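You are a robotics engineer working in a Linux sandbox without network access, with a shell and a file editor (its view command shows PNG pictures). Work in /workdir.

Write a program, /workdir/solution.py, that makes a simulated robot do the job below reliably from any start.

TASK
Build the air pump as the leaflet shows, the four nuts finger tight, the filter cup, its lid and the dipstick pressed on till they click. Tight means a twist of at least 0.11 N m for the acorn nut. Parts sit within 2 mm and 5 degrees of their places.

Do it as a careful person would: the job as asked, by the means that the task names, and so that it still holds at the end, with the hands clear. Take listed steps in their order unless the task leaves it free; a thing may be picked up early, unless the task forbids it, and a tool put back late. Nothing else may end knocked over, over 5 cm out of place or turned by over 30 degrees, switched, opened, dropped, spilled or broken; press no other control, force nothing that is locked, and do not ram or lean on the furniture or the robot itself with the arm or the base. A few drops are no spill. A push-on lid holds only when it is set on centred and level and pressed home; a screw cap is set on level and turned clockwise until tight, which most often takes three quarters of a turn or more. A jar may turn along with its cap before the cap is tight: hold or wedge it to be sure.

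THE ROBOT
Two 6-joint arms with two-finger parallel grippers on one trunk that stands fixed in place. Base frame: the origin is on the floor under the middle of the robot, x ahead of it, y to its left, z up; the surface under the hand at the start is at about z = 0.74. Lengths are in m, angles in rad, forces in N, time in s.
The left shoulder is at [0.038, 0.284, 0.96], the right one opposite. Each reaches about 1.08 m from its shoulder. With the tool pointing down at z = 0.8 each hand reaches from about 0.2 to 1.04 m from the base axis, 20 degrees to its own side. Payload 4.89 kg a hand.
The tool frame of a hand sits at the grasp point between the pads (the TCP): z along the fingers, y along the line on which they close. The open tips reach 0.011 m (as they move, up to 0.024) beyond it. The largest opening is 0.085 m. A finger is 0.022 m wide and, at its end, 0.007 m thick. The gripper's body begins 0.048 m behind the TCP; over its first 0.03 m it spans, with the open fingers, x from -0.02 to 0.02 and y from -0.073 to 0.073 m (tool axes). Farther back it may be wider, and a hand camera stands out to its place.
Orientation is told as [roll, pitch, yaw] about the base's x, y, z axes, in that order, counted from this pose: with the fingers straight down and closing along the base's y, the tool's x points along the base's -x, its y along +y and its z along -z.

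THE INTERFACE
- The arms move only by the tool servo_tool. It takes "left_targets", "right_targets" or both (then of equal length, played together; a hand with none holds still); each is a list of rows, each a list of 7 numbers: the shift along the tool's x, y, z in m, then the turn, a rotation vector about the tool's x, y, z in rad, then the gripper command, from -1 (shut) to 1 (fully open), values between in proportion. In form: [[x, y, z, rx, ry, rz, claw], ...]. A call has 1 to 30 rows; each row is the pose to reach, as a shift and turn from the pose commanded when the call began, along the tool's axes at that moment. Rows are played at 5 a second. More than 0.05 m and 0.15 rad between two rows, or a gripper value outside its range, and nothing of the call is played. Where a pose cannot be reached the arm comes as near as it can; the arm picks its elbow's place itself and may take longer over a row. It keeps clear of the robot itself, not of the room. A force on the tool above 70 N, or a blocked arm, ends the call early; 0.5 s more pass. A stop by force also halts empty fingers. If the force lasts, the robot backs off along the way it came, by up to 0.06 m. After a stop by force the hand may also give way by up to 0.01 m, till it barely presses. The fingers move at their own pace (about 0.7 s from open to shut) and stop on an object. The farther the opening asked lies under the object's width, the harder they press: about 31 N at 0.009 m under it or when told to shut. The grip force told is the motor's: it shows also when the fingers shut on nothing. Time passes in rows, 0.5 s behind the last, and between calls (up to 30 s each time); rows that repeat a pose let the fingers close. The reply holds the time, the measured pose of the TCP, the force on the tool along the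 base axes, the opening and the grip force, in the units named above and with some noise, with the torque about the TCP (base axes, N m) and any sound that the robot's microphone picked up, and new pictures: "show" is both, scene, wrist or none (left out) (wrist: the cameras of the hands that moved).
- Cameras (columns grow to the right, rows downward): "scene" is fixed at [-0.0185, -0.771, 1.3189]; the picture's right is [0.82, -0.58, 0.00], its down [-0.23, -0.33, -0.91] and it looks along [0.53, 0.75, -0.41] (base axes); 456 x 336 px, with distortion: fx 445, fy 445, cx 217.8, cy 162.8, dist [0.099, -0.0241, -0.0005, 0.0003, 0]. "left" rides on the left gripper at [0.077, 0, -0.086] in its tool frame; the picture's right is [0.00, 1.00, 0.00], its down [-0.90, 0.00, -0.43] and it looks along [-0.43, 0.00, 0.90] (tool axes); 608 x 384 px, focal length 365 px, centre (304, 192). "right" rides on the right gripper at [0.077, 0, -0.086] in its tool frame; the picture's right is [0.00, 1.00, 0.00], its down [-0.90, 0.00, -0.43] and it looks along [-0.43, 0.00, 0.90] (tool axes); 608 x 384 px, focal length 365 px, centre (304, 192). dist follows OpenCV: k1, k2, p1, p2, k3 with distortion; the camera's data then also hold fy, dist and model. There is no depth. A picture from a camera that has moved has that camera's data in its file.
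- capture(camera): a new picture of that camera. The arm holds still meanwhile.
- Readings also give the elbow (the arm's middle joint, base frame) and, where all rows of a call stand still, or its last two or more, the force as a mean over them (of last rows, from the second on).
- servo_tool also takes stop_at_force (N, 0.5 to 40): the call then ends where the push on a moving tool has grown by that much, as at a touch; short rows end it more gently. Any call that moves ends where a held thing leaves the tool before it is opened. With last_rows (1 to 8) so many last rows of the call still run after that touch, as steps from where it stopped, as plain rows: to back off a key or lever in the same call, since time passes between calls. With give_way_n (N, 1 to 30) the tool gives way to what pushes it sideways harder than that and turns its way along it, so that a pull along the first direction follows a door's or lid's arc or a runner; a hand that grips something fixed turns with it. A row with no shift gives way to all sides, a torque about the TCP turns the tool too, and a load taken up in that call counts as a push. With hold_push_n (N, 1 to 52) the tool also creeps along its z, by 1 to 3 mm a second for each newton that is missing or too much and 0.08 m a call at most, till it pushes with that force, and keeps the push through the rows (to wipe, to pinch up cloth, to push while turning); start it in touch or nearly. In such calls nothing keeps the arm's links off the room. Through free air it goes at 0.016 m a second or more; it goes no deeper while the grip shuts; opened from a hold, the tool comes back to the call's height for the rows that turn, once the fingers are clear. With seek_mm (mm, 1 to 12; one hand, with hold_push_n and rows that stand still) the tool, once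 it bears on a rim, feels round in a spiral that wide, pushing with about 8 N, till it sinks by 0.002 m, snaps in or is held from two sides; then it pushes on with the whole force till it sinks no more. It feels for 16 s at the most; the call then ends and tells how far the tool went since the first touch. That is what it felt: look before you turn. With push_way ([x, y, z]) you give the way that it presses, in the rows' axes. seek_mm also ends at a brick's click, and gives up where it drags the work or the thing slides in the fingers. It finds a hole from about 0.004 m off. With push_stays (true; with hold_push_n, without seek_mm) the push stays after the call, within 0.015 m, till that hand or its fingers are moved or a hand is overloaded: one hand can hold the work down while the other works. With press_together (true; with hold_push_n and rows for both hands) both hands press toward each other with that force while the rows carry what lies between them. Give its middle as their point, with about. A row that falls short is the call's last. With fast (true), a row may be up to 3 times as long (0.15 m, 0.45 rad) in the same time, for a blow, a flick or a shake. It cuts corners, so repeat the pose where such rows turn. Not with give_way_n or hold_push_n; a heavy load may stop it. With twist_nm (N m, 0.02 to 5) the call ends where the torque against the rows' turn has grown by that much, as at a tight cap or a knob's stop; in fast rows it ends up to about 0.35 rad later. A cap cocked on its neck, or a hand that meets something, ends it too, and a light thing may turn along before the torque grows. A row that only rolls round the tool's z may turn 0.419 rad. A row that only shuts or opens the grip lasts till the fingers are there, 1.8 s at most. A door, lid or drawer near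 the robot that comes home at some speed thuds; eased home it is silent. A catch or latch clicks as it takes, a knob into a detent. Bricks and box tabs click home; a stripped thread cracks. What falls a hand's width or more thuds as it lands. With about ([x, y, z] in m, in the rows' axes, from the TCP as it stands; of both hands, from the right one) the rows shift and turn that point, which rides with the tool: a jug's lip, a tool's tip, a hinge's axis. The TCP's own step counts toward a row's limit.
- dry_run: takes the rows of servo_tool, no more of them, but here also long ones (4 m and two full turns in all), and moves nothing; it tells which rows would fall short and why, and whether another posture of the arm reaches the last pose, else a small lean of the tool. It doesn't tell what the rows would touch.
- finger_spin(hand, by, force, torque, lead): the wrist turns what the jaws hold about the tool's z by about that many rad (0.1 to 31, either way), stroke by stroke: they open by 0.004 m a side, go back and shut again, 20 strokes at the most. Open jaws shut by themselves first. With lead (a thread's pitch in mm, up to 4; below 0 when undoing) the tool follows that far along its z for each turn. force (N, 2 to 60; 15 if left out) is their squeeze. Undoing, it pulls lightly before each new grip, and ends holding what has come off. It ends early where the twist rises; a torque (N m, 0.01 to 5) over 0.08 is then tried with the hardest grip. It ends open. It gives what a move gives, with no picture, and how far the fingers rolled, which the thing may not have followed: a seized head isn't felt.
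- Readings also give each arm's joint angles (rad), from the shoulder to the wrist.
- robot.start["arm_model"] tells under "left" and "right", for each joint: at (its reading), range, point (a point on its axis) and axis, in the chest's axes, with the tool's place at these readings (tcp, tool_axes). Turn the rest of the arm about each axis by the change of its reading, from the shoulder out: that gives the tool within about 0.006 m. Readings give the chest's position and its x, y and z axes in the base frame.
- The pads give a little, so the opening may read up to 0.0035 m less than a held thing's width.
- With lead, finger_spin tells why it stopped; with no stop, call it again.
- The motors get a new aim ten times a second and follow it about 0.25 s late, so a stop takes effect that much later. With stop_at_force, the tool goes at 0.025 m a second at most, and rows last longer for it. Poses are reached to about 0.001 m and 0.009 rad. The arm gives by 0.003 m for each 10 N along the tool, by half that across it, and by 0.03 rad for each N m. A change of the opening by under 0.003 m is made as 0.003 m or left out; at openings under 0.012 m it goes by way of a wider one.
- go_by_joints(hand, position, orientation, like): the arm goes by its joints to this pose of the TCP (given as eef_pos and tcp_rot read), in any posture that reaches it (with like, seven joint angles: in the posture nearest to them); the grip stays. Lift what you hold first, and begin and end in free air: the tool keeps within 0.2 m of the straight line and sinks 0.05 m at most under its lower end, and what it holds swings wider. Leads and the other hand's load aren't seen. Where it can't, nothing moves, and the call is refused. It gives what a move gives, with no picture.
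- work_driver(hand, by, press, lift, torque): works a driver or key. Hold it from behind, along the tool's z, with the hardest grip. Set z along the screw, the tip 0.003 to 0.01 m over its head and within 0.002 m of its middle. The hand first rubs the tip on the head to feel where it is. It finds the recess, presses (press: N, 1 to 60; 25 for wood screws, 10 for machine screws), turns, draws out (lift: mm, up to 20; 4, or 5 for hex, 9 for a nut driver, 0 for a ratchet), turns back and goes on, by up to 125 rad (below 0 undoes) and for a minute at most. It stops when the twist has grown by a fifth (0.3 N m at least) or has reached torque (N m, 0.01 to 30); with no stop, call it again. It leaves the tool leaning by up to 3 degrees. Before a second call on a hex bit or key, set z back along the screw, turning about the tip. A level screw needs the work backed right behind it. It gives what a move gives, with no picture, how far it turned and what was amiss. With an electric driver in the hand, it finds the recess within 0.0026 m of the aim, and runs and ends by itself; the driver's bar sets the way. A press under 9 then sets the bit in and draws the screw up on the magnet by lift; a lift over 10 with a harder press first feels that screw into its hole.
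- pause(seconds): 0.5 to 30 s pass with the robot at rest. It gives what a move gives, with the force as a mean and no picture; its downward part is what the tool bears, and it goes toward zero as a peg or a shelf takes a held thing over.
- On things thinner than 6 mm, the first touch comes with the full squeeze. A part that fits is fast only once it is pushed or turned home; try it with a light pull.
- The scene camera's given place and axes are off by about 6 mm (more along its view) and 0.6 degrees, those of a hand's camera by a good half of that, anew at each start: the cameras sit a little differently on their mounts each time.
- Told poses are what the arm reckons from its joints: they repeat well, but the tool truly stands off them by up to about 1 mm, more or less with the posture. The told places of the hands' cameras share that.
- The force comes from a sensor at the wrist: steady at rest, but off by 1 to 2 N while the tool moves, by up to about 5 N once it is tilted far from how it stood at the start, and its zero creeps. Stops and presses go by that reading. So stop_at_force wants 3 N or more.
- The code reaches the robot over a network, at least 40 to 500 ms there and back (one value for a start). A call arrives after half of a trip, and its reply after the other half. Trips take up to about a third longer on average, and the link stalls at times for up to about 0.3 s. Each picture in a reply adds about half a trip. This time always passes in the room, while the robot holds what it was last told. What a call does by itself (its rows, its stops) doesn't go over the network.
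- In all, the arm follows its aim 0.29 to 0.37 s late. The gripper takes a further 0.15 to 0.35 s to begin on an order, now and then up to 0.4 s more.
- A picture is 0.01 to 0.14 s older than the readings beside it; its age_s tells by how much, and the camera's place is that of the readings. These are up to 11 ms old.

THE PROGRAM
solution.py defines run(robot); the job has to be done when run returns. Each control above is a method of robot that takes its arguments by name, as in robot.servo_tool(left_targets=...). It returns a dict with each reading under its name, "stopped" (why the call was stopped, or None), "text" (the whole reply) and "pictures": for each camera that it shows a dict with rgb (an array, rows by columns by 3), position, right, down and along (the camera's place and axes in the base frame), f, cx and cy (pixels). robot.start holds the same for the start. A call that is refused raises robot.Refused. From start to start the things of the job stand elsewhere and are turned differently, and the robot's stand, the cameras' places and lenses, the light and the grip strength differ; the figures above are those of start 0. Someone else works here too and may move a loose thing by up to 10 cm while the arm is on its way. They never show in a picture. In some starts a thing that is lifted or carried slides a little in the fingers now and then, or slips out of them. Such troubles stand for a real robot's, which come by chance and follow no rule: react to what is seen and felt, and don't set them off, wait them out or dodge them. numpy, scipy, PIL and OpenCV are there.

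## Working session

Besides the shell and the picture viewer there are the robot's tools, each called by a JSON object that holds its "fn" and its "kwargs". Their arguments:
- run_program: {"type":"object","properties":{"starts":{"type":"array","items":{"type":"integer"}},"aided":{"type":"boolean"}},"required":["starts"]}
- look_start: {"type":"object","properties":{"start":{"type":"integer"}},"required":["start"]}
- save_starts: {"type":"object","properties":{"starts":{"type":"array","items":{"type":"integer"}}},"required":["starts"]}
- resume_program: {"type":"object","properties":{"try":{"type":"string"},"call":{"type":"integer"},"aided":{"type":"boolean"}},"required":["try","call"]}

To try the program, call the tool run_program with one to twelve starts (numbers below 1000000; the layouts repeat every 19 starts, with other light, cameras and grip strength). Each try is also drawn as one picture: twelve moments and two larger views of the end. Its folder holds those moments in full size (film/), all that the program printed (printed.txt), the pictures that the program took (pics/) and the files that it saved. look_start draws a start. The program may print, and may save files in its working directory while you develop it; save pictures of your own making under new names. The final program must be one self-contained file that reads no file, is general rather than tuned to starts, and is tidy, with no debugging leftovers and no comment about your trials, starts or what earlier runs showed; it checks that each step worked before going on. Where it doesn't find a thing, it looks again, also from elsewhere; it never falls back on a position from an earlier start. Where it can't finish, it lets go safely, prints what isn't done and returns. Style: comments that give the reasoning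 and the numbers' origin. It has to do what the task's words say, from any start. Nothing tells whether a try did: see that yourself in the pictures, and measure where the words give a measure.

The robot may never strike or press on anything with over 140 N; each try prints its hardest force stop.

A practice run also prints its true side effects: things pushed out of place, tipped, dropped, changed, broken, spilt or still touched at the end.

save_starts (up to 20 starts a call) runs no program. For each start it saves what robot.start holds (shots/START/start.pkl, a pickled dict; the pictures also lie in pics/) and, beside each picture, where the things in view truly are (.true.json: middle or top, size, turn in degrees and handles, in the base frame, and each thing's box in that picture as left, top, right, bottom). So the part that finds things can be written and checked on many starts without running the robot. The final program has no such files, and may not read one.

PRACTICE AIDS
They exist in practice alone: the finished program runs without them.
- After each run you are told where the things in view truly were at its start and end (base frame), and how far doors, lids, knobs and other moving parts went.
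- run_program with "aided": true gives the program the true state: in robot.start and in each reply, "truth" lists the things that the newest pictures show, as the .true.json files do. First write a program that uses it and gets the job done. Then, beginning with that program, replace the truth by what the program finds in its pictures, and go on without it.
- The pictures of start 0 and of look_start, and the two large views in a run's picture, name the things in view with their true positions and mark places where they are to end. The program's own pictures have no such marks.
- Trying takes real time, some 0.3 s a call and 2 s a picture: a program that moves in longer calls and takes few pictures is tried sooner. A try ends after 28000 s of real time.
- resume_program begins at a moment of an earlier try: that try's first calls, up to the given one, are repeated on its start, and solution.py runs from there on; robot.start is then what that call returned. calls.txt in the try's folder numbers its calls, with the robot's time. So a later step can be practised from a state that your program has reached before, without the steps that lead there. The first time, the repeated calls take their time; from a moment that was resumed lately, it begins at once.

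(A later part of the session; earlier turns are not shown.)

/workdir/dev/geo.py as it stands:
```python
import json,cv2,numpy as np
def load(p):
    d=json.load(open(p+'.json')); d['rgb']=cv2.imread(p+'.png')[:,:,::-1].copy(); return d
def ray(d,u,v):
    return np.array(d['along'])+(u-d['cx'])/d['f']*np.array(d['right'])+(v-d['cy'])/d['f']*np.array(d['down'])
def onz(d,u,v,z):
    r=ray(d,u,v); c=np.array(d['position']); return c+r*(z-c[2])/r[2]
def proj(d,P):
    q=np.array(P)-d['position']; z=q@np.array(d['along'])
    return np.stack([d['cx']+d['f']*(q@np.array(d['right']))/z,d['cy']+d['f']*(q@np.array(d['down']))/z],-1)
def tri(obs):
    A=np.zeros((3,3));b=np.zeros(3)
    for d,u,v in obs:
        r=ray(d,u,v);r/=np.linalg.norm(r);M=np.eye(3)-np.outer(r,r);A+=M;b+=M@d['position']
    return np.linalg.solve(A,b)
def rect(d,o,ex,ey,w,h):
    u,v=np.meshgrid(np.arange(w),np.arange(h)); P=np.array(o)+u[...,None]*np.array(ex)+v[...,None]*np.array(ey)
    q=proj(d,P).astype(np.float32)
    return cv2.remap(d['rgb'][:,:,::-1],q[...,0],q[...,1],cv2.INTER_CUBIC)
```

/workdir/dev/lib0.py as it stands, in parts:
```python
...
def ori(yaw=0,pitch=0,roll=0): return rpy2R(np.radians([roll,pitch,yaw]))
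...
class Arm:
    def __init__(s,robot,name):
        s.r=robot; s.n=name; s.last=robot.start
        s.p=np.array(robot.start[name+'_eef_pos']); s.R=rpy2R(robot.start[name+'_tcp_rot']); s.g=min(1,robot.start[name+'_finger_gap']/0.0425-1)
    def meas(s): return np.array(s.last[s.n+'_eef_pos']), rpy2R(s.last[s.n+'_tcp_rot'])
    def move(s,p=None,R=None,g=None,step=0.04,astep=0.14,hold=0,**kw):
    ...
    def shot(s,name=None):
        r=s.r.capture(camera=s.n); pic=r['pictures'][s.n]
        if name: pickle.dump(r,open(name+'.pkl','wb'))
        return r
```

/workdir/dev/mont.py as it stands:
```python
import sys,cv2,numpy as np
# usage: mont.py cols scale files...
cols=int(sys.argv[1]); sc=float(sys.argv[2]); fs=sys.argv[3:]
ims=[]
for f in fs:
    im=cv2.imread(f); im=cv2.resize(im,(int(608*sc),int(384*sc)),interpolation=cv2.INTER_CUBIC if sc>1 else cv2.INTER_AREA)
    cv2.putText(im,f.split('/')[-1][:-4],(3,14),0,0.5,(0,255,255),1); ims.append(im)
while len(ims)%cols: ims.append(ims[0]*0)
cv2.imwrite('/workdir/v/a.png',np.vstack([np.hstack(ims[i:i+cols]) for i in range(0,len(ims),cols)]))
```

```bash
cd /workdir; cat runs/005_start0/printed.txt; F=($(ls runs/005_start0/pics/*.png | grep -v 000_)); python3 dev/mont.py 3 1 ${F[@]:0:9}
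```

```text
[0.44  0.069 1.223] [0.4396, 0.07, 1.2229] [-0.002, -1.127, -1.567]
[ 0.45  -0.091  1.143] [0.4492, -0.0902, 1.1427] [0.0, -1.127, -1.567]
[0.551 0.1   1.186] [0.5505, 0.1001, 1.1859] [0.0, -0.173, 0.002]
[ 0.577 -0.     1.186] [0.577, 0.0, 1.1858] [0.005, -0.178, -0.525]
[0.703 0.03  1.215] [0.7023, 0.03, 1.2158] [0.0, -0.004, -1.224]
[0.631 0.231 1.215] [0.6307, 0.2315, 1.2162] [-0.003, 0.0, 0.52]
[0.53  0.251 1.067] [0.5301, 0.2517, 1.0668] [-0.002, 0.171, -1.575]
[0.494 0.236 1.067] [0.4934, 0.2364, 1.0667] [0.005, 0.173, -0.787]
[0.479 0.2   1.067] [0.4786, 0.2008, 1.067] [0.0, 0.173, 0.0]
[0.494 0.164 1.067] [0.4939, 0.1644, 1.0667] [0.002, 0.171, 0.784]
[0.53  0.149 1.067] [0.5295, 0.1496, 1.0671] [0.002, 0.171, 1.571]
[0.566 0.164 1.067] [0.5662, 0.1638, 1.0669] [-0.002, 0.173, 2.356]
```

View /workdir/v/a.png

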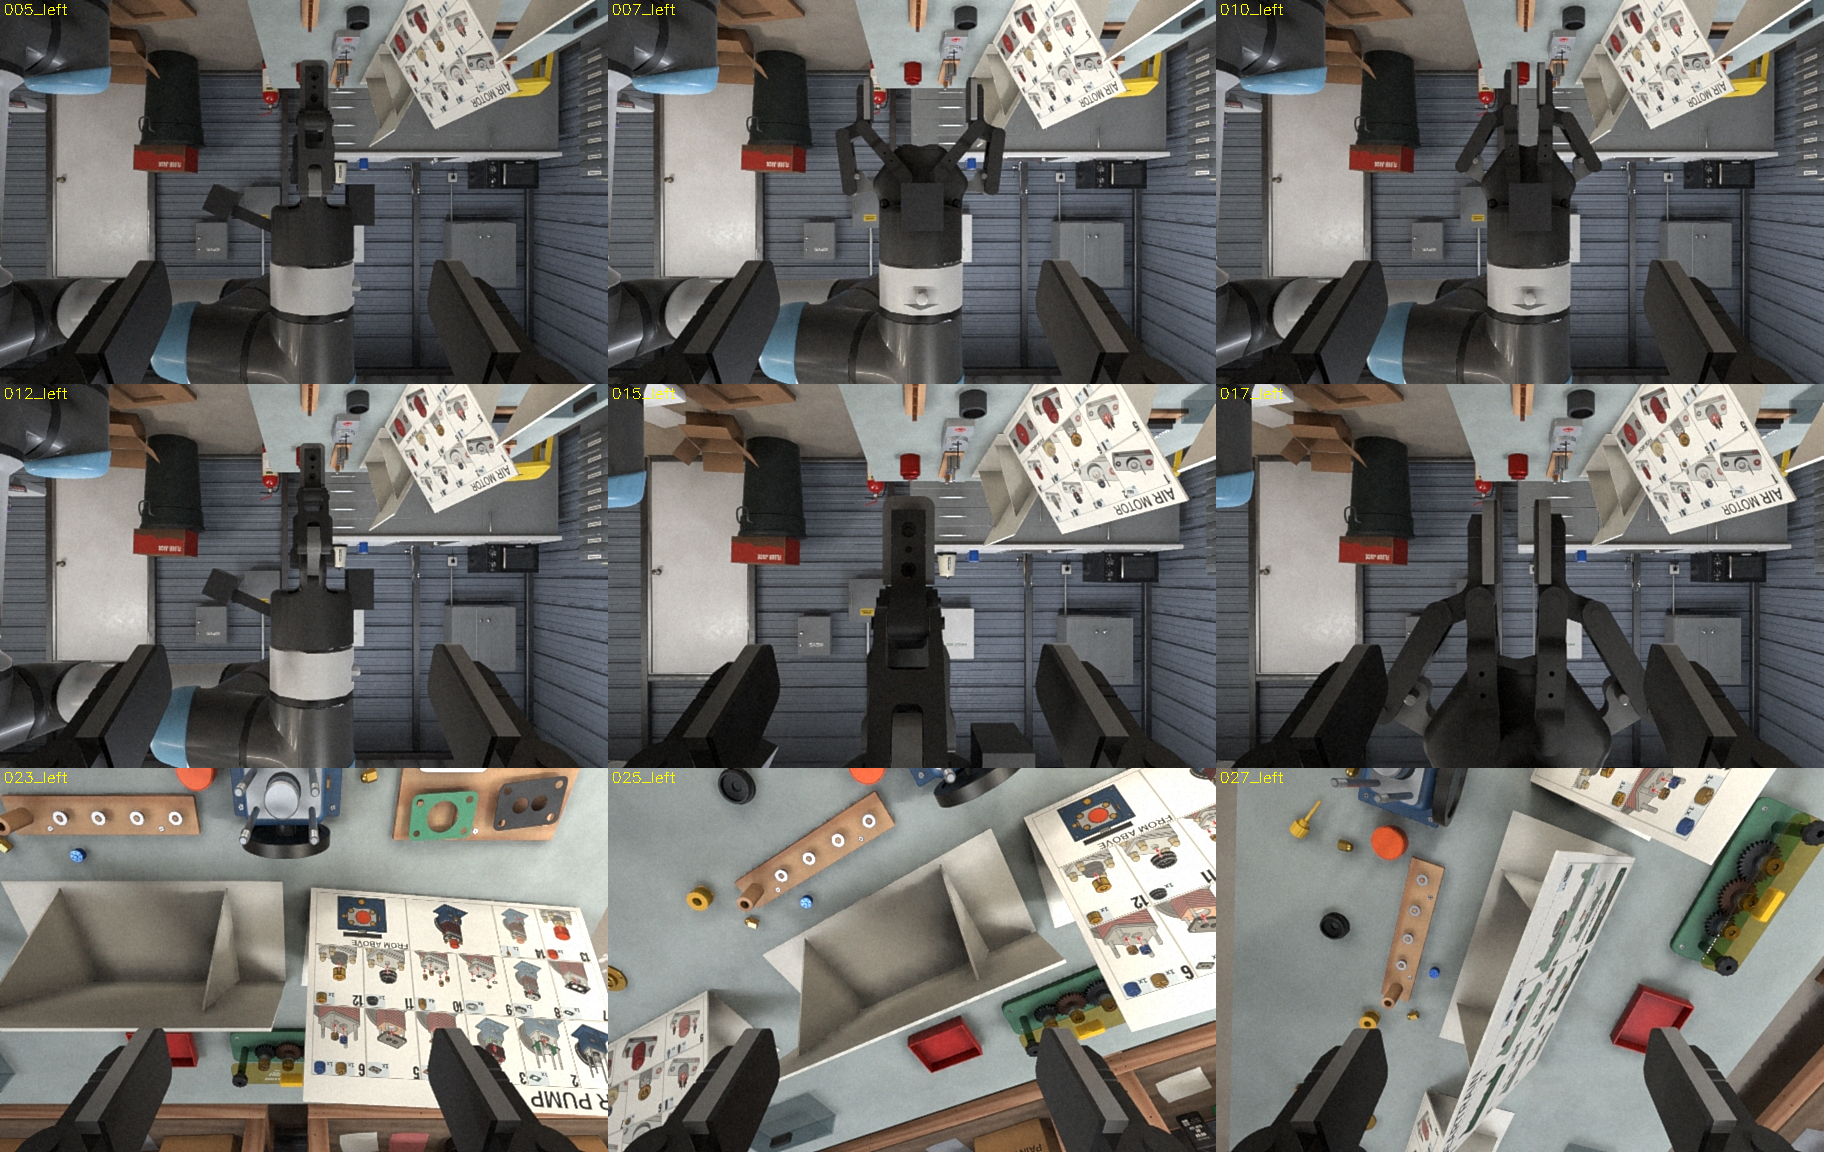

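```bash
cd /workdir; cat > dev/ba.py <<'EOF'
import sys,glob; sys.path.insert(0,'/workdir/dev')
from geo import *
from scipy.optimize import least_squares
from scipy.spatial.transform import Rotation as Rot
def corr(d,x):
    R=np.array([d['right'],d['down'],d['along']]).T; U,_,V=np.linalg.svd(R); R=U@V
    e=dict(d); e['position']=np.array(d['position'])+R@x[:3]; R=R@Rot.from_rotvec(x[3:6]).as_matrix()
    e['right'],e['down'],e['along']=R.T
    if len(x)>6: e['f']=d['f']*(1+x[6])
    return e
def rays(d,q): return d['along']+(q[:,:1]-d['cx'])/d['f']*d['right']+(q[:,1:]-d['cy'])/d['f']*d['down']
def epi(a,b,p,q):
    r=rays(a,p);s=rays(b,q);t=b['position']-a['position']; n=np.cross(t,r); m=np.cross(t,s)
    return (n*s).sum(1)/np.sqrt((n*n).sum(1)+(m*m).sum(1))*a['f']
if __name__=='__main__':
    fs=[f[:-4] for r in sys.argv[2:] for f in sorted(glob.glob(f'runs/{r}/pics/*_{sys.argv[1]}.png'))]
    D=[load(f) for f in fs]; S=cv2.SIFT_create(contrastThreshold=0.02,enable_precise_upscale=True)
    K=[S.detectAndCompute(cv2.cvtColor(d['rgb'],cv2.COLOR_RGB2GRAY),None) for d in D]
    M=[]
    for i in range(len(D)):
        for j in range(i):
            if np.linalg.norm(np.subtract(D[i]['position'],D[j]['position']))<0.03: continue
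            m=[a for a,b in cv2.BFMatcher().knnMatch(K[i][1],K[j][1],2) if a.distance<0.7*b.distance]
            if len(m)<8: continue
            p=np.array([K[i][0][a.queryIdx].pt for a in m]);q=np.array([K[j][0][a.trainIdx].pt for a in m])
            e=epi(corr(D[i],np.zeros(6)),corr(D[j],np.zeros(6)),p,q); k=(abs(e)<10)&(np.linalg.norm(p-q,axis=1)>3)
            if k.sum()>8: M.append((i,j,p[k],q[k]))
    def res(x):
        E=[corr(d,x[:7]) for d in D]
        def un(p,d):
            c=np.array([d['cx'],d['cy']]); u=(p+x[8]*100-c)/d['f']; return c+u*d['f']*(1+x[7]*(u*u).sum(1,keepdims=True))
        return np.concatenate([epi(E[i],E[j],un(p,D[i]),un(q,D[j])) for i,j,p,q in M])
    for free in ([0,1,2,3,4,5],[0,1,2,3,4,5,6,7]):
        def f(y):
            x=np.zeros(9);x[free]=y;x[8]=0.005;return res(x)
        r=least_squares(f,np.zeros(len(free)),loss='cauchy',f_scale=0.3,x_scale=0.01)
        print(len(r.fun),np.round(r.x*1000,2),np.median(abs(r.fun)),np.median(abs(f(r.x*0))))
EOF
python3 dev/ba.py left 003_start0 004_start0 005_start0; python3 dev/ba.py left 005_start0;  python3 dev/ba.py left 004_start0
```

```text
12277 [ 0.8  -2.26  1.84 -2.13  1.74  2.62] 0.22358293580346159 0.5930062827770157
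12277 [ 0.79 -2.24  1.61 -2.06  1.78  2.62  1.15  0.85] 0.22311888962016047 0.5930062827770157
5088 [ 0.9  -2.29  1.45 -2.65  1.67  2.03] 0.20340008657449277 0.5418025622389144
5088 [ 0.9  -2.21  1.17 -2.58  1.67  2.08  0.58  0.26] 0.20217831985160997 0.5418025622389144
238 [-239.01   -1.52    2.22    1.19    1.36    4.34] 0.1626391571226646 0.4596185717669663
238 [-189.1    -1.53    2.97    1.53    1.34    4.33   -2.53   -2.17] 0.15971120745648926 0.4596185717669663
```

```bash
cd /workdir; cat > /tmp/t.py <<'EOF'
import sys; sys.path.insert(0,'dev')
from ba import *
np.set_printoptions(precision=4,suppress=True)
X=np.array([0.8,-2.26,1.84,-2.13,1.74,2.62])/1000
L=lambda r,n:corr(load(f'runs/{r}_start0/pics/{n}_left'),X)
a,b,c,d=[L('004',n) for n in('003','006','008','012')]
def T(name,*obs):
    o=[]
    for p,u,v in obs: o.append((p,(u%912)/1.5,(v%576)/1.5))
    P=tri(o); print(name,P,max(np.linalg.norm(proj(p,P)-(u,v)) for p,u,v in o).round(1))
T('tip',(b,1265,374),(c,357,1067),(a,357,249))
T('tip',(b,1460,374),(c,541,1067),(a,543,249))
T('tip',(b,1278,454),(c,374,1084),(a,359,368))
T('piston',(a,452,301),(b,1364,304),(c,452,921),(d,1377,892))
T('tube',(a,453,205),(b,1364,129),(c,451,705),(d,1270,768))
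T('screw',(a,364,211),(b,1258,91),(c,317,613))
T('screw',(a,543,210),(b,1471,91),(c,586,613))
T('screw',(a,362,345),(b,1273,231))
T('platecorner',(a,351,196),(b,1240,69),(c,291,586))
T('platecorner',(a,557,195),(b,1490,68),(c,612,586))
print('far plate corner',onz(a,350/1.5,361/1.5,.746),onz(a,558/1.5,361/1.5,.746))
T('studfoot',(b,1299,213),(c,381,802))
T('deck hole',(b,1365,233),(c,452,822),(d,1377,797))
T('boardscrew',(a,835,174),(L('004','020'),(1525-1216)*1.5,48*1.5))
e,f,g=[L('005',n) for n in('023','025','027')]
def T(name,*obs):
    o=[(p,u%608,v%384) for p,u,v in obs]
    P=tri(o); print(name,P,max(np.linalg.norm(proj(p,P)-(u,v)) for p,u,v in o).round(1))
T('stand top L',(e,272,1029),(f,1066,961),(g,1553,851))
T('stand foot L',(e,282,883),(f,990,829),(g,1513,813))
T('stand foot R',(e,2,882),(f,763,955),(g,1440,1035))
print('stand top R',onz(f,781-608,1076-768,0.96))
print('leaf2',onz(f,706-608,989-768,0.74))
for z in (.746,.749,.752): print('board',onz(a,667/1.5,157/1.5,z),'strip',onz(a,279/1.5,325/1.5,z),onz(a,279/1.5,397/1.5,z))
p=L('004','020'); print([onz(p,u-1216,v,.749) for u,v in((1328,27),(1723,24),(1345,321),(1712,319))])
print('fly',onz(a,359/1.5,392/1.5,.79),onz(a,549/1.5,392/1.5,.79),onz(a,453/1.5,434/1.5,.84),onz(a,453/1.5,404/1.5,.84))
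for u,v in ((1537,760),(1505,760),(1500,646),(1500,872)):
    r=ray(d,(u-912)/1.5,(v-576)/1.5); 
    for x in (0.59,0.6,0.61): print(x,d['position']+r*(x-d['position'][0])/r[0],end=' ')
    print()
import json
for k in ('valve','nut','cylinder head','finned','element','cup','lid'):
    Q=[]
    for i in range(19):
        t=json.load(open(f'shots/{i}/pics/000_left.true.json'))['things']; w=[x['centre'] for x in t if 'washer' in x['name']][0]
        o=np.array(w)+(-0.05,0.145,0)+(0,0.05*(i==9),0)
        Q+=[np.array(x['centre'])-o for x in t if k in x['name'] and 'plate' not in x['name']]
    print(k,np.min(Q,0)[:2],np.max(Q,0)[:2])
EOF
python3 /tmp/t.py
```

```text
tip [0.5196 0.0485 0.9357] 0.6
tip [0.5198 0.1109 0.9358] 1.5
tip [0.5596 0.0489 0.9359] 1.2
piston [0.5392 0.0799 0.8737] 0.4
tube [0.4867 0.0799 0.8016] 0.8
screw [0.483  0.0198 0.7494] 0.4
screw [0.483  0.1397 0.7499] 0.3
screw [0.5735 0.0182 0.7486] 0.8
platecorner [0.4723 0.0105 0.746 ] 0.5
platecorner [0.4722 0.1495 0.7463] 0.9
far plate corner [0.5847 0.0087 0.746 ] [0.5853 0.1506 0.746 ]
studfoot [0.5192 0.0487 0.8266] 0.7
deck hole [0.538  0.0801 0.8212] 5.1
boardscrew [0.4599 0.3347 0.7516] 0.3
stand top L [0.7167 0.07   1.0091] 1.3
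stand foot L [0.6799 0.068  0.7469] 1.3
stand foot R [ 0.6792 -0.3463  0.746 ] 0.9
stand top R [ 0.7563 -0.2965  0.96  ]
leaf2 [ 0.6854 -0.4967  0.74  ]
board [0.4469 0.2247 0.746 ] strip [ 0.5599 -0.0397  0.746 ] [ 0.6092 -0.0401  0.746 ]
board [0.4476 0.2236 0.749 ] strip [ 0.5597 -0.0387  0.749 ] [ 0.6086 -0.0391  0.749 ]
board [0.4482 0.2224 0.752 ] strip [ 0.5594 -0.0377  0.752 ] [ 0.6079 -0.0381  0.752 ]
[array([0.4472, 0.226 , 0.749 ]), array([0.4468, 0.4441, 0.749 ]), array([0.6159, 0.2269, 0.749 ]), array([0.6158, 0.4455, 0.749 ])]
fly [0.597  0.0227 0.79  ] [0.5974 0.1371 0.79  ] [0.6086 0.0797 0.84  ] [0.5932 0.0798 0.84  ]
0.59 [0.59   0.1516 0.8681] 0.6 [0.6    0.1283 0.8448] 0.61 [0.61   0.1051 0.8216] 
0.59 [0.59   0.1221 0.8385] 0.6 [0.6    0.0934 0.8098] 0.61 [0.61   0.0647 0.7811] 
0.59 [0.59   0.1432 0.7947] 0.6 [0.6    0.1184 0.758 ] 0.61 [0.61   0.0935 0.7212] 
0.59 [0.59   0.0895 0.8702] 0.6 [0.6    0.0548 0.8473] 0.61 [0.61   0.02   0.8244] 
valve [-0.194 -0.345] [0.117 0.145]
nut [-0.196 -0.398] [0.131 0.151]
cylinder head [-0.176  0.001] [-0.042  0.434]
finned [-0.179 -0.136] [-0.094  0.296]
element [-0.095 -0.472] [ 0.107 -0.04 ]
cup [ 0.09 -0.39] [ 0.09 -0.39]
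lid [-0.14  -0.142] [-0.14  -0.142]
```

```bash
cd /workdir
cat >> dev/lib0.py <<'EOF'
def tip(gap): return 0.011+np.sqrt(.0575**2-(.037-(.0854-gap)/2)**2)-.044
np.set_printoptions(precision=4,suppress=True,linewidth=200)
def go(A,p,R=None,g=None,n=2,verbose=False,**kw):
    p=np.array(p,float); R=A.R if R is None else R
    A.move(p,R,g,**kw)
    for k in range(n):
        q,Q=A.meas(); e=p-q; w=Rot.from_matrix(R@Q.T).as_rotvec()
        if verbose: print('  err mm',e*1e3,'mrad',w*1e3)
        if np.linalg.norm(e)<2e-4 and np.linalg.norm(w)<3e-3: break
        A.p,A.R=q,Q; A.move(p,R,hold=1)
    A.p,A.R=A.meas()
def rep(A,tag,names=()):
    r=A.last; n=A.n
    print(tag,'t',r['time_s'],r[n+'_eef_pos'],'F',r[n+'_ft_force'],'T',r[n+'_wrist_torque'],'gap',r[n+'_finger_gap'],r[n+'_gripper_force'],r['stopped'],{k:v for k,v in r.items() if 'sound' in k or 'heard' in k})
    for t in r.get('truth') or []:
        if any(x in t['name'] for x in names): print('   ',t['name'],t['centre'],t['yaw'],t['tilt'])
def grip(A,g,rows=1):
    A.move(g=g,hold=rows-1)
def down(A,d,force=4,step=0.004,axis=(0,0,-1)):
    A.move(A.p+d*np.array(axis),step=step,stop_at_force=force); A.p,A.R=A.meas()
def see(A,tag,names):
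    r=A.shot()
    for t in r.get('truth') or []:
        if any(x in t['name'] for x in names): print(tag,'   ',t['name'],t['centre'],t['yaw'],t['tilt'])
PUMP=np.array([0.5397,0.0798,0])
EOF
cat dev/lib0.py - > solution.py <<'EOF'
def run(robot):
    L=Arm(robot,'left'); Rr=Arm(robot,'right')
    Rr.move([0.4,-0.45,1.1])
    L.move([0.5,0.3,1.0],ori(-90,0)); rep(L,'a')
    for k in range(3):
        L.move(hold=1); rep(L,'hold')
    print(L.last['text']); print(L.last.keys())
    for name,c,yaw,zt,zs in (('base gasket',(0.583,0.282),-86,0.757,0.825),('finned',(0.364,0.103),-92,0.78,0.8265+0.04),('copper',(0.479,0.388),-87,0.757,0.8865),('valve plate',(0.501,0.28),-90,0.7615,0.8885)):
        R=ori(yaw,0); t=tip(0.058)
        go(L,[*c,1.0],R,0.07,n=0)
        go(L,[*c,zt+t+0.04],R,0.07,verbose=True,n=4)
        go(L,[*c,zt+t],R)
        grip(L,0.05); rep(L,'grip')
        if name=='base gasket': print(L.last['text'])
        L.move([*c,1.02]); see(L,'held',[name]); rep(L,'up')
        R=ori(-90,0)
        go(L,[*PUMP[:2],1.02],R,n=0)
        off={'base gasket':0.004,'finned':-0.04,'copper':0.004,'valve plate':-0.0005}[name]
        go(L,[*PUMP[:2],0.941-off+t],R); see(L,'over',[name]); rep(L,'over')
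        down(L,0.115); rep(L,'down'); see(L,'down',[name])
        go(L,L.p+(0,0,0.001),n=0); grip(L,0.068); rep(L,'open')
        L.move([*PUMP[:2],1.0]); see(L,'after',[name])
EOF
```

```text
(no output)
```

{"fn": "run_program", "kwargs": {"starts": [0], "aided": true}}

```text
start 0: the program ran to its end; ended at 126 s after 97 calls; force stops 0; side effects: none; picture: runs/006_start0/film.png
truly, at the start (base frame, m): base gasket middle [0.583, 0.282, 0.762], turned -86.0 degrees; copper gasket middle [0.479, 0.388, 0.762], turned -87.0 degrees; head gasket middle [0.568, 0.389, 0.762], turned -83.0 degrees; valve plate middle [0.501, 0.28, 0.765], turned -90.0 degrees; finned cylinder middle [0.364, 0.103, 0.77], turned -92.0 degrees; intake valve middle [0.638, -0.217, 0.748], turned 170.0 degrees; outlet valve middle [0.432, 0.087, 0.748], turned 65.0 degrees; cylinder head middle [0.373, 0.382, 0.756], turned -108.0 degrees; stud washer middle [0.585, -0.065, 0.76], turned -90.0 degrees; stud washer middle [0.585, -0.115, 0.76], turned -90.0 degrees; stud washer middle [0.585, -0.165, 0.76], turned -90.0 degrees; stud washer middle [0.585, -0.215, 0.76], turned -90.0 degrees; filter element middle [0.553, -0.35, 0.751], turned 110.0 degrees; acorn nut middle [0.46, 0.045, 0.747], turned -16.0 degrees; acorn nut middle [0.538, 0.183, 0.747], turned 19.0 degrees; acorn nut middle [0.623, -0.317, 0.747], turned -53.0 degrees
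truly, at the end (base frame, m): base gasket middle [0.54, 0.08, 0.826], turned -90.0 degrees; copper gasket middle [0.541, 0.08, 0.887], turned -90.0 degrees; head gasket middle [0.568, 0.389, 0.762], turned -83.0 degrees; valve plate middle [0.54, 0.079, 0.892], turned -90.0 degrees; finned cylinder middle [0.54, 0.08, 0.856], turned -90.0 degrees; intake valve middle [0.638, -0.217, 0.748], turned 170.0 degrees; outlet valve middle [0.432, 0.087, 0.748], turned 65.0 degrees; cylinder head middle [0.373, 0.382, 0.756], turned -108.0 degrees; stud washer middle [0.585, -0.065, 0.76], turned -90.0 degrees; stud washer middle [0.585, -0.115, 0.76], turned -90.0 degrees; stud washer middle [0.585, -0.165, 0.76], turned -90.0 degrees; stud washer middle [0.585, -0.215, 0.76], turned -90.0 degrees; filter element middle [0.553, -0.35, 0.751], turned 110.0 degrees; acorn nut middle [0.46, 0.045, 0.747], turned -16.0 degrees; acorn nut middle [0.538, 0.183, 0.747], turned 19.0 degrees; acorn nut middle [0.623, -0.317, 0.747], turned -53.0 degrees
] mrad [ 0.2202 -3.9939 -5.4364]
  err mm [-0.5     0.      0.3677] mrad [ 0.1517 -2.9962  3.5635]
  err mm [ 0.2    -0.4     0.1677] mrad [-0.2703  4.9927 -3.4364]
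grip t 81.0 [0.4789, 0.388, 0.777] F [-0.3, 0.1, -0.1] T [-0.01, -0.07, 0.01] gap 0.058 18.8 None {}
held     copper gasket [0.479, 0.389, 1.005] -87.0 0
up t 83.2 [0.4787, 0.3885, 1.0205] F [0.0, -0.2, -0.8] T [0.02, -0.01, 0.01] gap 0.058 19.0 None {}
over     copper gasket [0.54, 0.08, 0.941] -90.0 0
over t 89.4 [0.5396, 0.0795, 0.9566] F [-0.1, 0.0, -0.1] T [-0.01, -0.03, 0.01] gap 0.058 18.4 None {}
stopped stopped in row 15 (left hand): the force on the tool changed by as much as was asked; the commanded pose now lies on the row's line, as far along as the tool got
down t 93.2 [0.5399, 0.0796, 0.9051] F [0.0, 0.4, 0.9] T [-0.07, 0.0, 0.02] gap 0.058 18.6 stopped in row 15 (left hand): the force on the tool changed by as much as was asked; the commanded pose now lies on the row's line, as far along as the tool got {}
down     copper gasket [0.54, 0.079, 0.89] -90.0 0
open t 95.7 [0.5398, 0.0797, 0.9063] F [0.3, 0.2, -0.1] T [-0.05, 0.04, 0.0] gap 0.0679 0.0 None {}
after     copper gasket [0.541, 0.08, 0.887] -90.0 0
  err mm [-0.4    -1.     -0.9323] mrad [-5.0018  1.9955 -1.7913]
  err mm [-0.4     0.      0.6677] mrad [ 2.0036 -3.9982 -1.7923]
  err mm [ 0.6    -0.7    -0.5323] mrad [-5.0018  1.9955 -1.7913]
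  err mm [-0.3     0.4     0.4677] mrad [ 0.9856 -4.0036  7.2057]
grip t 110.6 [0.5013, 0.2799, 0.7818] F [0.1, 0.4, 0.0] T [-0.03, -0.03, 0.03] gap 0.058 23.9 None {}
held     valve plate [0.501, 0.279, 1.004] -90.0 1
up t 112.6 [0.5005, 0.2794, 1.0205] F [0.0, -0.1, -2.9] T [0.02, 0.0, 0.0] gap 0.058 23.6 None {}
over     valve plate [0.54, 0.079, 0.944] -90.0 1
over t 118.3 [0.5396, 0.0793, 0.961] F [-0.2, 0.2, -2.5] T [-0.03, -0.04, 0.02] gap 0.058 23.6 None {}
stopped stopped in row 15 (left hand): the force on the tool changed by as much as was asked; the commanded pose now lies on the row's line, as far along as the tool got
down t 122.1 [0.54, 0.0794, 0.9091] F [0.1, -0.3, -1.5] T [-0.02, 0.0, 0.0] gap 0.058 24.0 stopped in row 15 (left hand): the force on the tool changed by as much as was asked; the commanded pose now lies on the row's line, as far along as the tool got {}
down     valve plate [0.54, 0.079, 0.892] -90.0 1
open t 124.6 [0.5399, 0.0792, 0.9104] F [-0.2, 0.3, 0.2] T [-0.05, -0.04, 0.0] gap 0.0688 0.0 None {}
after     valve plate [0.54, 0.079, 0.892] -90.0 0
```

```bash
cd /workdir; cat runs/006_start0/printed.txt | cut -c1-260
```

```text
a t 5.1 [0.5, 0.3007, 1.0007] F [-0.1, 0.0, 0.2] T [0.0, -0.02, 0.02] gap 0.0852 0.0 None {}
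hold t 6.3 [0.5, 0.3005, 1.0006] F [0.1, -0.2, 0.0] T [0.02, 0.01, 0.02] gap 0.0852 0.1 None {}
hold t 7.5 [0.5, 0.3005, 1.0006] F [0.2, -0.2, 0.2] T [0.03, 0.01, 0.02] gap 0.0852 0.1 None {}
hold t 8.7 [0.5, 0.3005, 1.0006] F [-0.1, -0.1, 0.2] T [0.01, -0.02, 0.01] gap 0.0852 0.0 None {}
time_s: 8.7
left_eef_pos: [0.5, 0.3005, 1.0006]
left_tcp_rot: [0.0, -0.003, -1.567]
left_ft_force: [-0.1, -0.1, 0.2]
left_mean force: [-0.06, -0.19, 0.06]
left_wrist_torque: [0.01, -0.02, 0.01]
left_finger_gap: 0.0852
left_gripper_force: 0.0
left_joint angles: [-0.035, -0.072, 0.0, 2.011, 1.941, 1.567, -1.602]
left_elbow: [0.03, 0.412, 1.384]
right_eef_pos: [0.4, -0.4494, 1.0995]
right_tcp_rot: [0.0, -0.002, -0.002]
right_ft_force: [-0.1, 0.3, 0.1]
right_mean force: [-0.32, 0.07, 0.02]
right_wrist_torque: [-0.04, -0.01, -0.01]
right_finger_gap: 0.0852
right_gripper_force: 0.1
right_joint angles: [-0.49, -0.433, 0.0, 2.014, 1.581, 1.571, -0.487]
right_elbow: [-0.094, -0.3301, 1.346]
left joints allow a turn about the tool's z of: [1.396, -4.538]
chest position: [-0.0, 0.0001, 0.9601]
chest axes: [[1.0, 0.0, 0.0], [0.0, 1.0, 0.0], [0.0, 0.0, 1.0]]
dict_keys(['stopped', 'text', 'time_s', 'left_eef_pos', 'left_tcp_rot', 'left_ft_force', 'left_mean force', 'left_wrist_torque', 'left_finger_gap', 'left_gripper_force', 'left_joint angles', 'left_elbow', 'right_eef_pos', 'right_tcp_rot', 'right_ft_force', 'ri
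  err mm [ 0.2    -0.7     0.0677] mrad [-2.2029  2.8543  1.0198]
  err mm [-0.1     0.1     0.1677] mrad [-2.3414  4.8495  1.0218]
  err mm [-0.2     0.1     0.0677] mrad [ 0.5127 -6.9812 -6.9831]
  err mm [ 0.     -0.2    -0.5323] mrad [-2.339   4.8507  2.0218]
grip t 22.0 [0.5822, 0.2826, 0.7768] F [-0.1, 0.2, 0.2] T [-0.03, -0.01, 0.01] gap 0.058 18.4 None {}
time_s: 22.0
left_eef_pos: [0.5822, 0.2826, 0.7768]
left_tcp_rot: [0.005, 0.002, -1.503]
left_ft_force: [-0.1, 0.2, 0.2]
left_mean force: [-0.04, 0.25, 0.3]
left_wrist_torque: [-0.03, -0.01, 0.01]
left_finger_gap: 0.058
left_gripper_force: 18.4
left_joint angles: [0.007, 0.476, 0.0, 2.047, 2.527, 1.573, -1.496]
left_elbow: [0.2549, 0.412, 1.338]
right_eef_pos: [0.4, -0.4494, 1.0995]
right_tcp_rot: [0.0, -0.002, -0.002]
right_ft_force: [0.7, 0.0, 0.1]
right_mean force: [0.38, 0.03, 0.36]
right_wrist_torque: [0.0, 0.1, 0.0]
right_finger_gap: 0.0852
right_gripper_force: 0.0
right_joint angles: [-0.49, -0.433, 0.0, 2.014, 1.581, 1.571, -0.487]
right_elbow: [-0.094, -0.3301, 1.346]
left joints allow a turn about the tool's z of: [1.571, -4.538]
chest position: [-0.0, 0.0001, 0.9601]
chest axes: [[1.0, 0.0, 0.0], [0.0, 1.0, 0.0], [0.0, 0.0, 1.0]]
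held     base gasket [0.583, 0.282, 1.005] -86.0 1
up t 24.2 [0.5827, 0.2829, 1.02] F [0.1, 0.6, -0.7] T [-0.07, 0.0, -0.01] gap 0.058 18.5 None {}
over     base gasket [0.54, 0.079, 0.942] -90.0 2
over t 29.9 [0.54, 0.0797, 0.9566] F [-0.1, 0.2, 0.1] T [-0.04, -0.02, 0.01] gap 0.058 18.4 None {}
stopped stopped in row 4 (left hand): the force on the tool changed by as much as was asked; the commanded pose now lies on the row's line, as far along as the tool got
down t 31.4 [0.5405, 0.0801, 0.9504] F [-0.5, 1.3, -0.6] T [0.04, -0.01, 0.01] gap 0.058 18.8 stopped in row 4 (left hand): the force on the tool changed by as much as was asked; the commanded pose now lies on the row's line, as far along as the tool got {}
down     base gasket [0.54, 0.079, 0.936] -90.0 2
open t 33.9 [0.54, 0.0801, 0.952] F [0.1, -0.2, -0.3] T [0.02, 0.01, 0.0] gap 0.0679 0.1 None {}
after     base gasket [0.54, 0.08, 0.826] -90.0 0
  err mm [ 0.1     0.8    -0.0323] mrad [-1.9988  0.0701  0.2971]
  err mm [-0.5     0.     -0.3323] mrad [ 4.8217 -5.1722  0.3096]
  err mm [ 0.4    -0.5    -0.2323] mrad [-1.9988  0.0701  0.2971]
  err mm [0.2    1.1    0.6677] mrad [-1.9988  0.0701  0.2971]
grip t 48.6 [0.3638, 0.1032, 0.8002] F [-0.2, 0.7, 0.9] T [-0.12, 0.19, -0.04] gap 0.058 24.0 None {}
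held     finned cylinder [0.363, 0.103, 0.989] -92.0 0
up t 50.6 [0.3632, 0.1033, 1.0195] F [0.1, 0.2, -4.8] T [-0.03, 0.01, 0.0] gap 0.058 23.6 None {}
over     finned cylinder [0.54, 0.08, 0.971] -90.0 0
over t 55.9 [0.5399, 0.08, 1.0011] F [-0.5, 0.2, -4.3] T [-0.02, -0.08, 0.02] gap 0.058 23.7 None {}
down t 62.7 [0.54, 0.0806, 0.887] F [0.1, 0.1, -3.8] T [-0.06, -0.05, 0.02] gap 0.058 23.4 None {}
down     finned cylinder [0.54, 0.08, 0.856] -90.0 0
open t 65.2 [0.5401, 0.0805, 0.887] F [0.1, 0.3, -0.1] T [-0.04, 0.01, 0.02] gap 0.0688 0.1 None {}
after     finned cylinder [0.54, 0.08, 0.856] -90.0 0
  err mm [-0.2    -2.     -0.6323] mrad [-7.0922  1.6435  3.5705]
  err mm [ 0.6     0.3    -0.2323] mrad [ 0.2202 -3.9939 -5.4364]
  err mm [-0.5     0.      0.3677] mrad [ 0.1517 -2.9962  3.5635]
  err mm [ 0.2    -0.4     0.1677] mrad [-0.2703  4.9927 -3.4364]
grip t 81.0 [0.4789, 0.388, 0.777] F [-0.3, 0.1, -0.1] T [-0.01, -0.07, 0.01] gap 0.058 18.8 None {}
held     copper gasket [0.479, 0.389, 1.005] -87.0 0
up t 83.2 [0.4787, 0.3885, 1.0205] F [0.0, -0.2, -0.8] T [0.02, -0.01, 0.01] gap 0.058 19.0 None {}
over     copper gasket [0.54, 0.08, 0.941] -90.0 0
over t 89.4 [0.5396, 0.0795, 0.9566] F [-0.1, 0.0, -0.1] T [-0.01, -0.03, 0.01] gap 0.058 18.4 None {}
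stopped stopped in row 15 (left hand): the force on the tool changed by as much as was asked; the commanded pose now lies on the row's line, as far along as the tool got
down t 93.2 [0.5399, 0.0796, 0.9051] F [0.0, 0.4, 0.9] T [-0.07, 0.0, 0.02] gap 0.058 18.6 stopped in row 15 (left hand): the force on the tool changed by as much as was asked; the commanded pose now lies on the row's line, as far along as the tool got {}
down     copper gasket [0.54, 0.079, 0.89] -90.0 0
open t 95.7 [0.5398, 0.0797, 0.9063] F [0.3, 0.2, -0.1] T [-0.05, 0.04, 0.0] gap 0.0679 0.0 None {}
after     copper gasket [0.541, 0.08, 0.887] -90.0 0
  err mm [-0.4    -1.     -0.9323] mrad [-5.0018  1.9955 -1.7913]
  err mm [-0.4     0.      0.6677] mrad [ 2.0036 -3.9982 -1.7923]
  err mm [ 0.6    -0.7    -0.5323] mrad [-5.0018  1.9955 -1.7913]
  err mm [-0.3     0.4     0.4677] mrad [ 0.9856 -4.0036  7.2057]
grip t 110.6 [0.5013, 0.2799, 0.7818] F [0.1, 0.4, 0.0] T [-0.03, -0.03, 0.03] gap 0.058 23.9 None {}
held     valve plate [0.501, 0.279, 1.004] -90.0 1
up t 112.6 [0.5005, 0.2794, 1.0205] F [0.0, -0.1, -2.9] T [0.02, 0.0, 0.0] gap 0.058 23.6 None {}
over     valve plate [0.54, 0.079, 0.944] -90.0 1
over t 118.3 [0.5396, 0.0793, 0.961] F [-0.2, 0.2, -2.5] T [-0.03, -0.04, 0.02] gap 0.058 23.6 None {}
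stopped stopped in row 15 (left hand): the force on the tool changed by as much as was asked; the commanded pose now lies on the row's line, as far along as the tool got
down t 122.1 [0.54, 0.0794, 0.9091] F [0.1, -0.3, -1.5] T [-0.02, 0.0, 0.0] gap 0.058 24.0 stopped in row 15 (left hand): the force on the tool changed by as much as was asked; the commanded pose now lies on the row's line, as far along as the tool got {}
down     valve plate [0.54, 0.079, 0.892] -90.0 1
open t 124.6 [0.5399, 0.0792, 0.9104] F [-0.2, 0.3, 0.2] T [-0.05, -0.04, 0.0] gap 0.0688 0.0 None {}
after     valve plate [0.54, 0.079, 0.892] -90.0 0
```

```bash
cd /workdir; cat dev/lib0.py - > solution.py <<'EOF'
def run(robot):
    L=Arm(robot,'left')
    R=ori(-90,0); p=np.array([0.5,0.3,0.95])
    L.move(p,R)
    out=[]
    def e(): 
        q,Q=L.meas(); return np.r_[(q-p)*1e3,Rot.from_matrix(Q@R.T).as_rotvec()*1e3]
    def line(tag,ax,vals):
        o=[]
        for v in vals:
            d=np.zeros(6); d[ax]=v*1e-3
            L.move(p+d[:3],Rot.from_rotvec(d[3:]).as_matrix()@R); o.append(e())
        print(tag,'cmd',np.array(vals)); o=np.array(o).T
        for k in range(6):
            if np.ptp(o[k])>(0.25 if k<3 else 1.5): print('   ',k,' '.join('%.1f'%x for x in o[k]))
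    s=np.array([0,1,2,3,4,5,6,5,4,3,2,1,0,1,0,1,0,0])
    line('x',0,s*0.4); line('y',1,s*0.4); line('z',2,s*0.4); line('rx',3,s*2); line('rz',5,s*2)
EOF
```

```text
(no output)
```

{"fn": "run_program", "kwargs": {"starts": [0], "aided": true}}

```text
start 0: the program ran to its end; ended at 91 s after 91 calls; force stops 0; side effects: none; picture: runs/007_start0/film.png
truly, at the start (base frame, m): base gasket middle [0.583, 0.282, 0.762], turned -86.0 degrees; copper gasket middle [0.479, 0.388, 0.762], turned -87.0 degrees; head gasket middle [0.568, 0.389, 0.762], turned -83.0 degrees; valve plate middle [0.501, 0.28, 0.765], turned -90.0 degrees; finned cylinder middle [0.364, 0.103, 0.77], turned -92.0 degrees; intake valve middle [0.638, -0.217, 0.748], turned 170.0 degrees; outlet valve middle [0.432, 0.087, 0.748], turned 65.0 degrees; cylinder head middle [0.373, 0.382, 0.756], turned -108.0 degrees; stud washer middle [0.585, -0.065, 0.76], turned -90.0 degrees; stud washer middle [0.585, -0.115, 0.76], turned -90.0 degrees; stud washer middle [0.585, -0.165, 0.76], turned -90.0 degrees; stud washer middle [0.585, -0.215, 0.76], turned -90.0 degrees; filter element middle [0.553, -0.35, 0.751], turned 110.0 degrees; acorn nut middle [0.46, 0.045, 0.747], turned -16.0 degrees; acorn nut middle [0.538, 0.183, 0.747], turned 19.0 degrees; acorn nut middle [0.623, -0.317, 0.747], turned -53.0 degrees
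truly, at the end (base frame, m): base gasket middle [0.583, 0.282, 0.762], turned -86.0 degrees; copper gasket middle [0.479, 0.388, 0.762], turned -87.0 degrees; head gasket middle [0.568, 0.389, 0.762], turned -83.0 degrees; valve plate middle [0.501, 0.28, 0.765], turned -90.0 degrees; finned cylinder middle [0.364, 0.103, 0.77], turned -92.0 degrees; intake valve middle [0.638, -0.217, 0.748], turned 170.0 degrees; outlet valve middle [0.432, 0.087, 0.748], turned 65.0 degrees; cylinder head middle [0.373, 0.382, 0.756], turned -108.0 degrees; stud washer middle [0.585, -0.065, 0.76], turned -90.0 degrees; stud washer middle [0.585, -0.115, 0.76], turned -90.0 degrees; stud washer middle [0.585, -0.165, 0.76], turned -90.0 degrees; stud washer middle [0.585, -0.215, 0.76], turned -90.0 degrees; filter element middle [0.553, -0.35, 0.751], turned 110.0 degrees; acorn nut middle [0.46, 0.045, 0.747], turned -16.0 degrees; acorn nut middle [0.538, 0.183, 0.747], turned 19.0 degrees; acorn nut middle [0.623, -0.317, 0.747], turned -53.0 degrees
x cmd [0.  0.4 0.8 1.2 1.6 2.  2.4 2.  1.6 1.2 0.8 0.4 0.  0.4 0.  0.4 0.  0. ]
    0 -0.3 -0.3 1.3 1.2 1.2 2.0 2.6 2.6 1.9 1.1 1.1 1.1 -0.3 -0.2 -0.2 -0.2 -0.2 -0.2
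    1 0.3 0.3 0.4 0.4 0.4 0.0 0.7 0.7 -0.1 0.5 0.4 0.4 0.3 0.3 0.3 0.3 0.3 0.3
    2 0.1 0.1 0.4 0.4 0.4 0.4 0.1 0.1 0.3 0.2 0.2 0.2 0.2 0.1 0.1 0.1 0.1 0.1
y cmd [0.  0.4 0.8 1.2 1.6 2.  2.4 2.  1.6 1.2 0.8 0.4 0.  0.4 0.  0.4 0.  0. ]
    0 -0.2 -0.2 0.0 0.1 0.1 0.4 -0.4 -0.4 0.5 -0.1 0.0 0.0 -0.2 -0.2 -0.2 -0.2 -0.2 -0.2
    1 0.3 0.3 1.7 1.3 1.3 2.2 2.9 2.8 2.1 1.2 1.2 1.2 0.2 0.3 0.3 0.3 0.3 0.3
    2 0.1 0.1 0.0 0.0 0.0 0.0 0.0 0.0 0.1 0.2 0.2 0.2 0.3 0.3 0.3 0.3 0.3 0.3
z cmd [0.  0.4 0.8 1.2 1.6 2.  2.4 2.  1.6 1.2 0.8 0.4 0.  0.4 0.  0.4 0.  0. ]
    0 -0.2 -0.2 -0.1 -0.1 0.1 0.1 0.2 0.2 0.0 0.0 0.0 0.1 0.1 0.1 0.1 0.1 0.1 0.1
    2 0.3 0.3 1.0 0.9 1.7 1.7 2.6 2.4 1.4 1.4 1.4 0.4 0.4 0.4 0.4 0.4 0.4 0.4
rx cmd [ 0  2  4  6  8 10 12 10  8  6  4  2  0  2  0  2  0  0]
    3 -2.0 -2.0 -2.0 5.0 5.0 5.0 5.0 5.0 5.0 5.0 5.0 5.0 -2.0 -2.0 -2.0 -2.0 -2.0 -2.0
    4 2.0 2.0 2.0 -3.0 -3.0 -3.0 -3.0 -3.0 -3.0 -3.0 -3.0 -3.0 2.0 2.0 2.0 2.0 2.0 2.0
rz cmd [ 0  2  4  6  8 10 12 10  8  6  4  2  0  2  0  2  0  0]
    5 1.8 1.8 1.8 1.8 1.8 10.8 10.8 10.8 10.8 10.8 1.8 1.8 1.8 1.8 1.8 1.8 1.8 1.8
```

```bash
cd /workdir
cat > /tmp/t.py <<'EOF'
import sys; sys.path.insert(0,'dev')
from ba import *
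X=np.array([0.8,-2.26,1.84,-2.13,1.74,2.62])/1000
def L(r,n,h='left'):
    d=load(f'runs/{r}_start0/pics/{n}_{h}'); d=corr(d,X if h=='left' else X*0); d['cx']-=.5; d['cy']-=.5; return d
def R(d,c,yaw,s=0.0002,w=480,h=340):
    a=np.radians(yaw); ex=np.array([np.cos(a),np.sin(a),0]); ey=np.array([np.sin(a),-np.cos(a),0])
    im=rect(d,np.array(c)-ex*s*w/2-ey*s*h/2,ex*s,ey*s,w,h)
    k=int(round(0.01/s))
    for u in range(w//2%k,w,k):
        for v in range(h//2%k,h,k): cv2.circle(im,(u,v),1,(255,0,255),-1)
    return im
p=L('004','020')
ims=[R(p,(.583,.282,.7625),-86),R(p,(.479,.388,.763),-87),R(p,(.568,.389,.7625),-83),R(p,(.501,.28,.769),-90),R(L('004','030'),(.364,.103,.8),-92),R(L('004','022'),(.373,.382,.764),-108)]
cv2.imwrite('v/a.png',np.vstack([np.hstack(ims[:3]),np.hstack(ims[3:])]))
EOF
python3 /tmp/t.py
```

```text
(no output)
```

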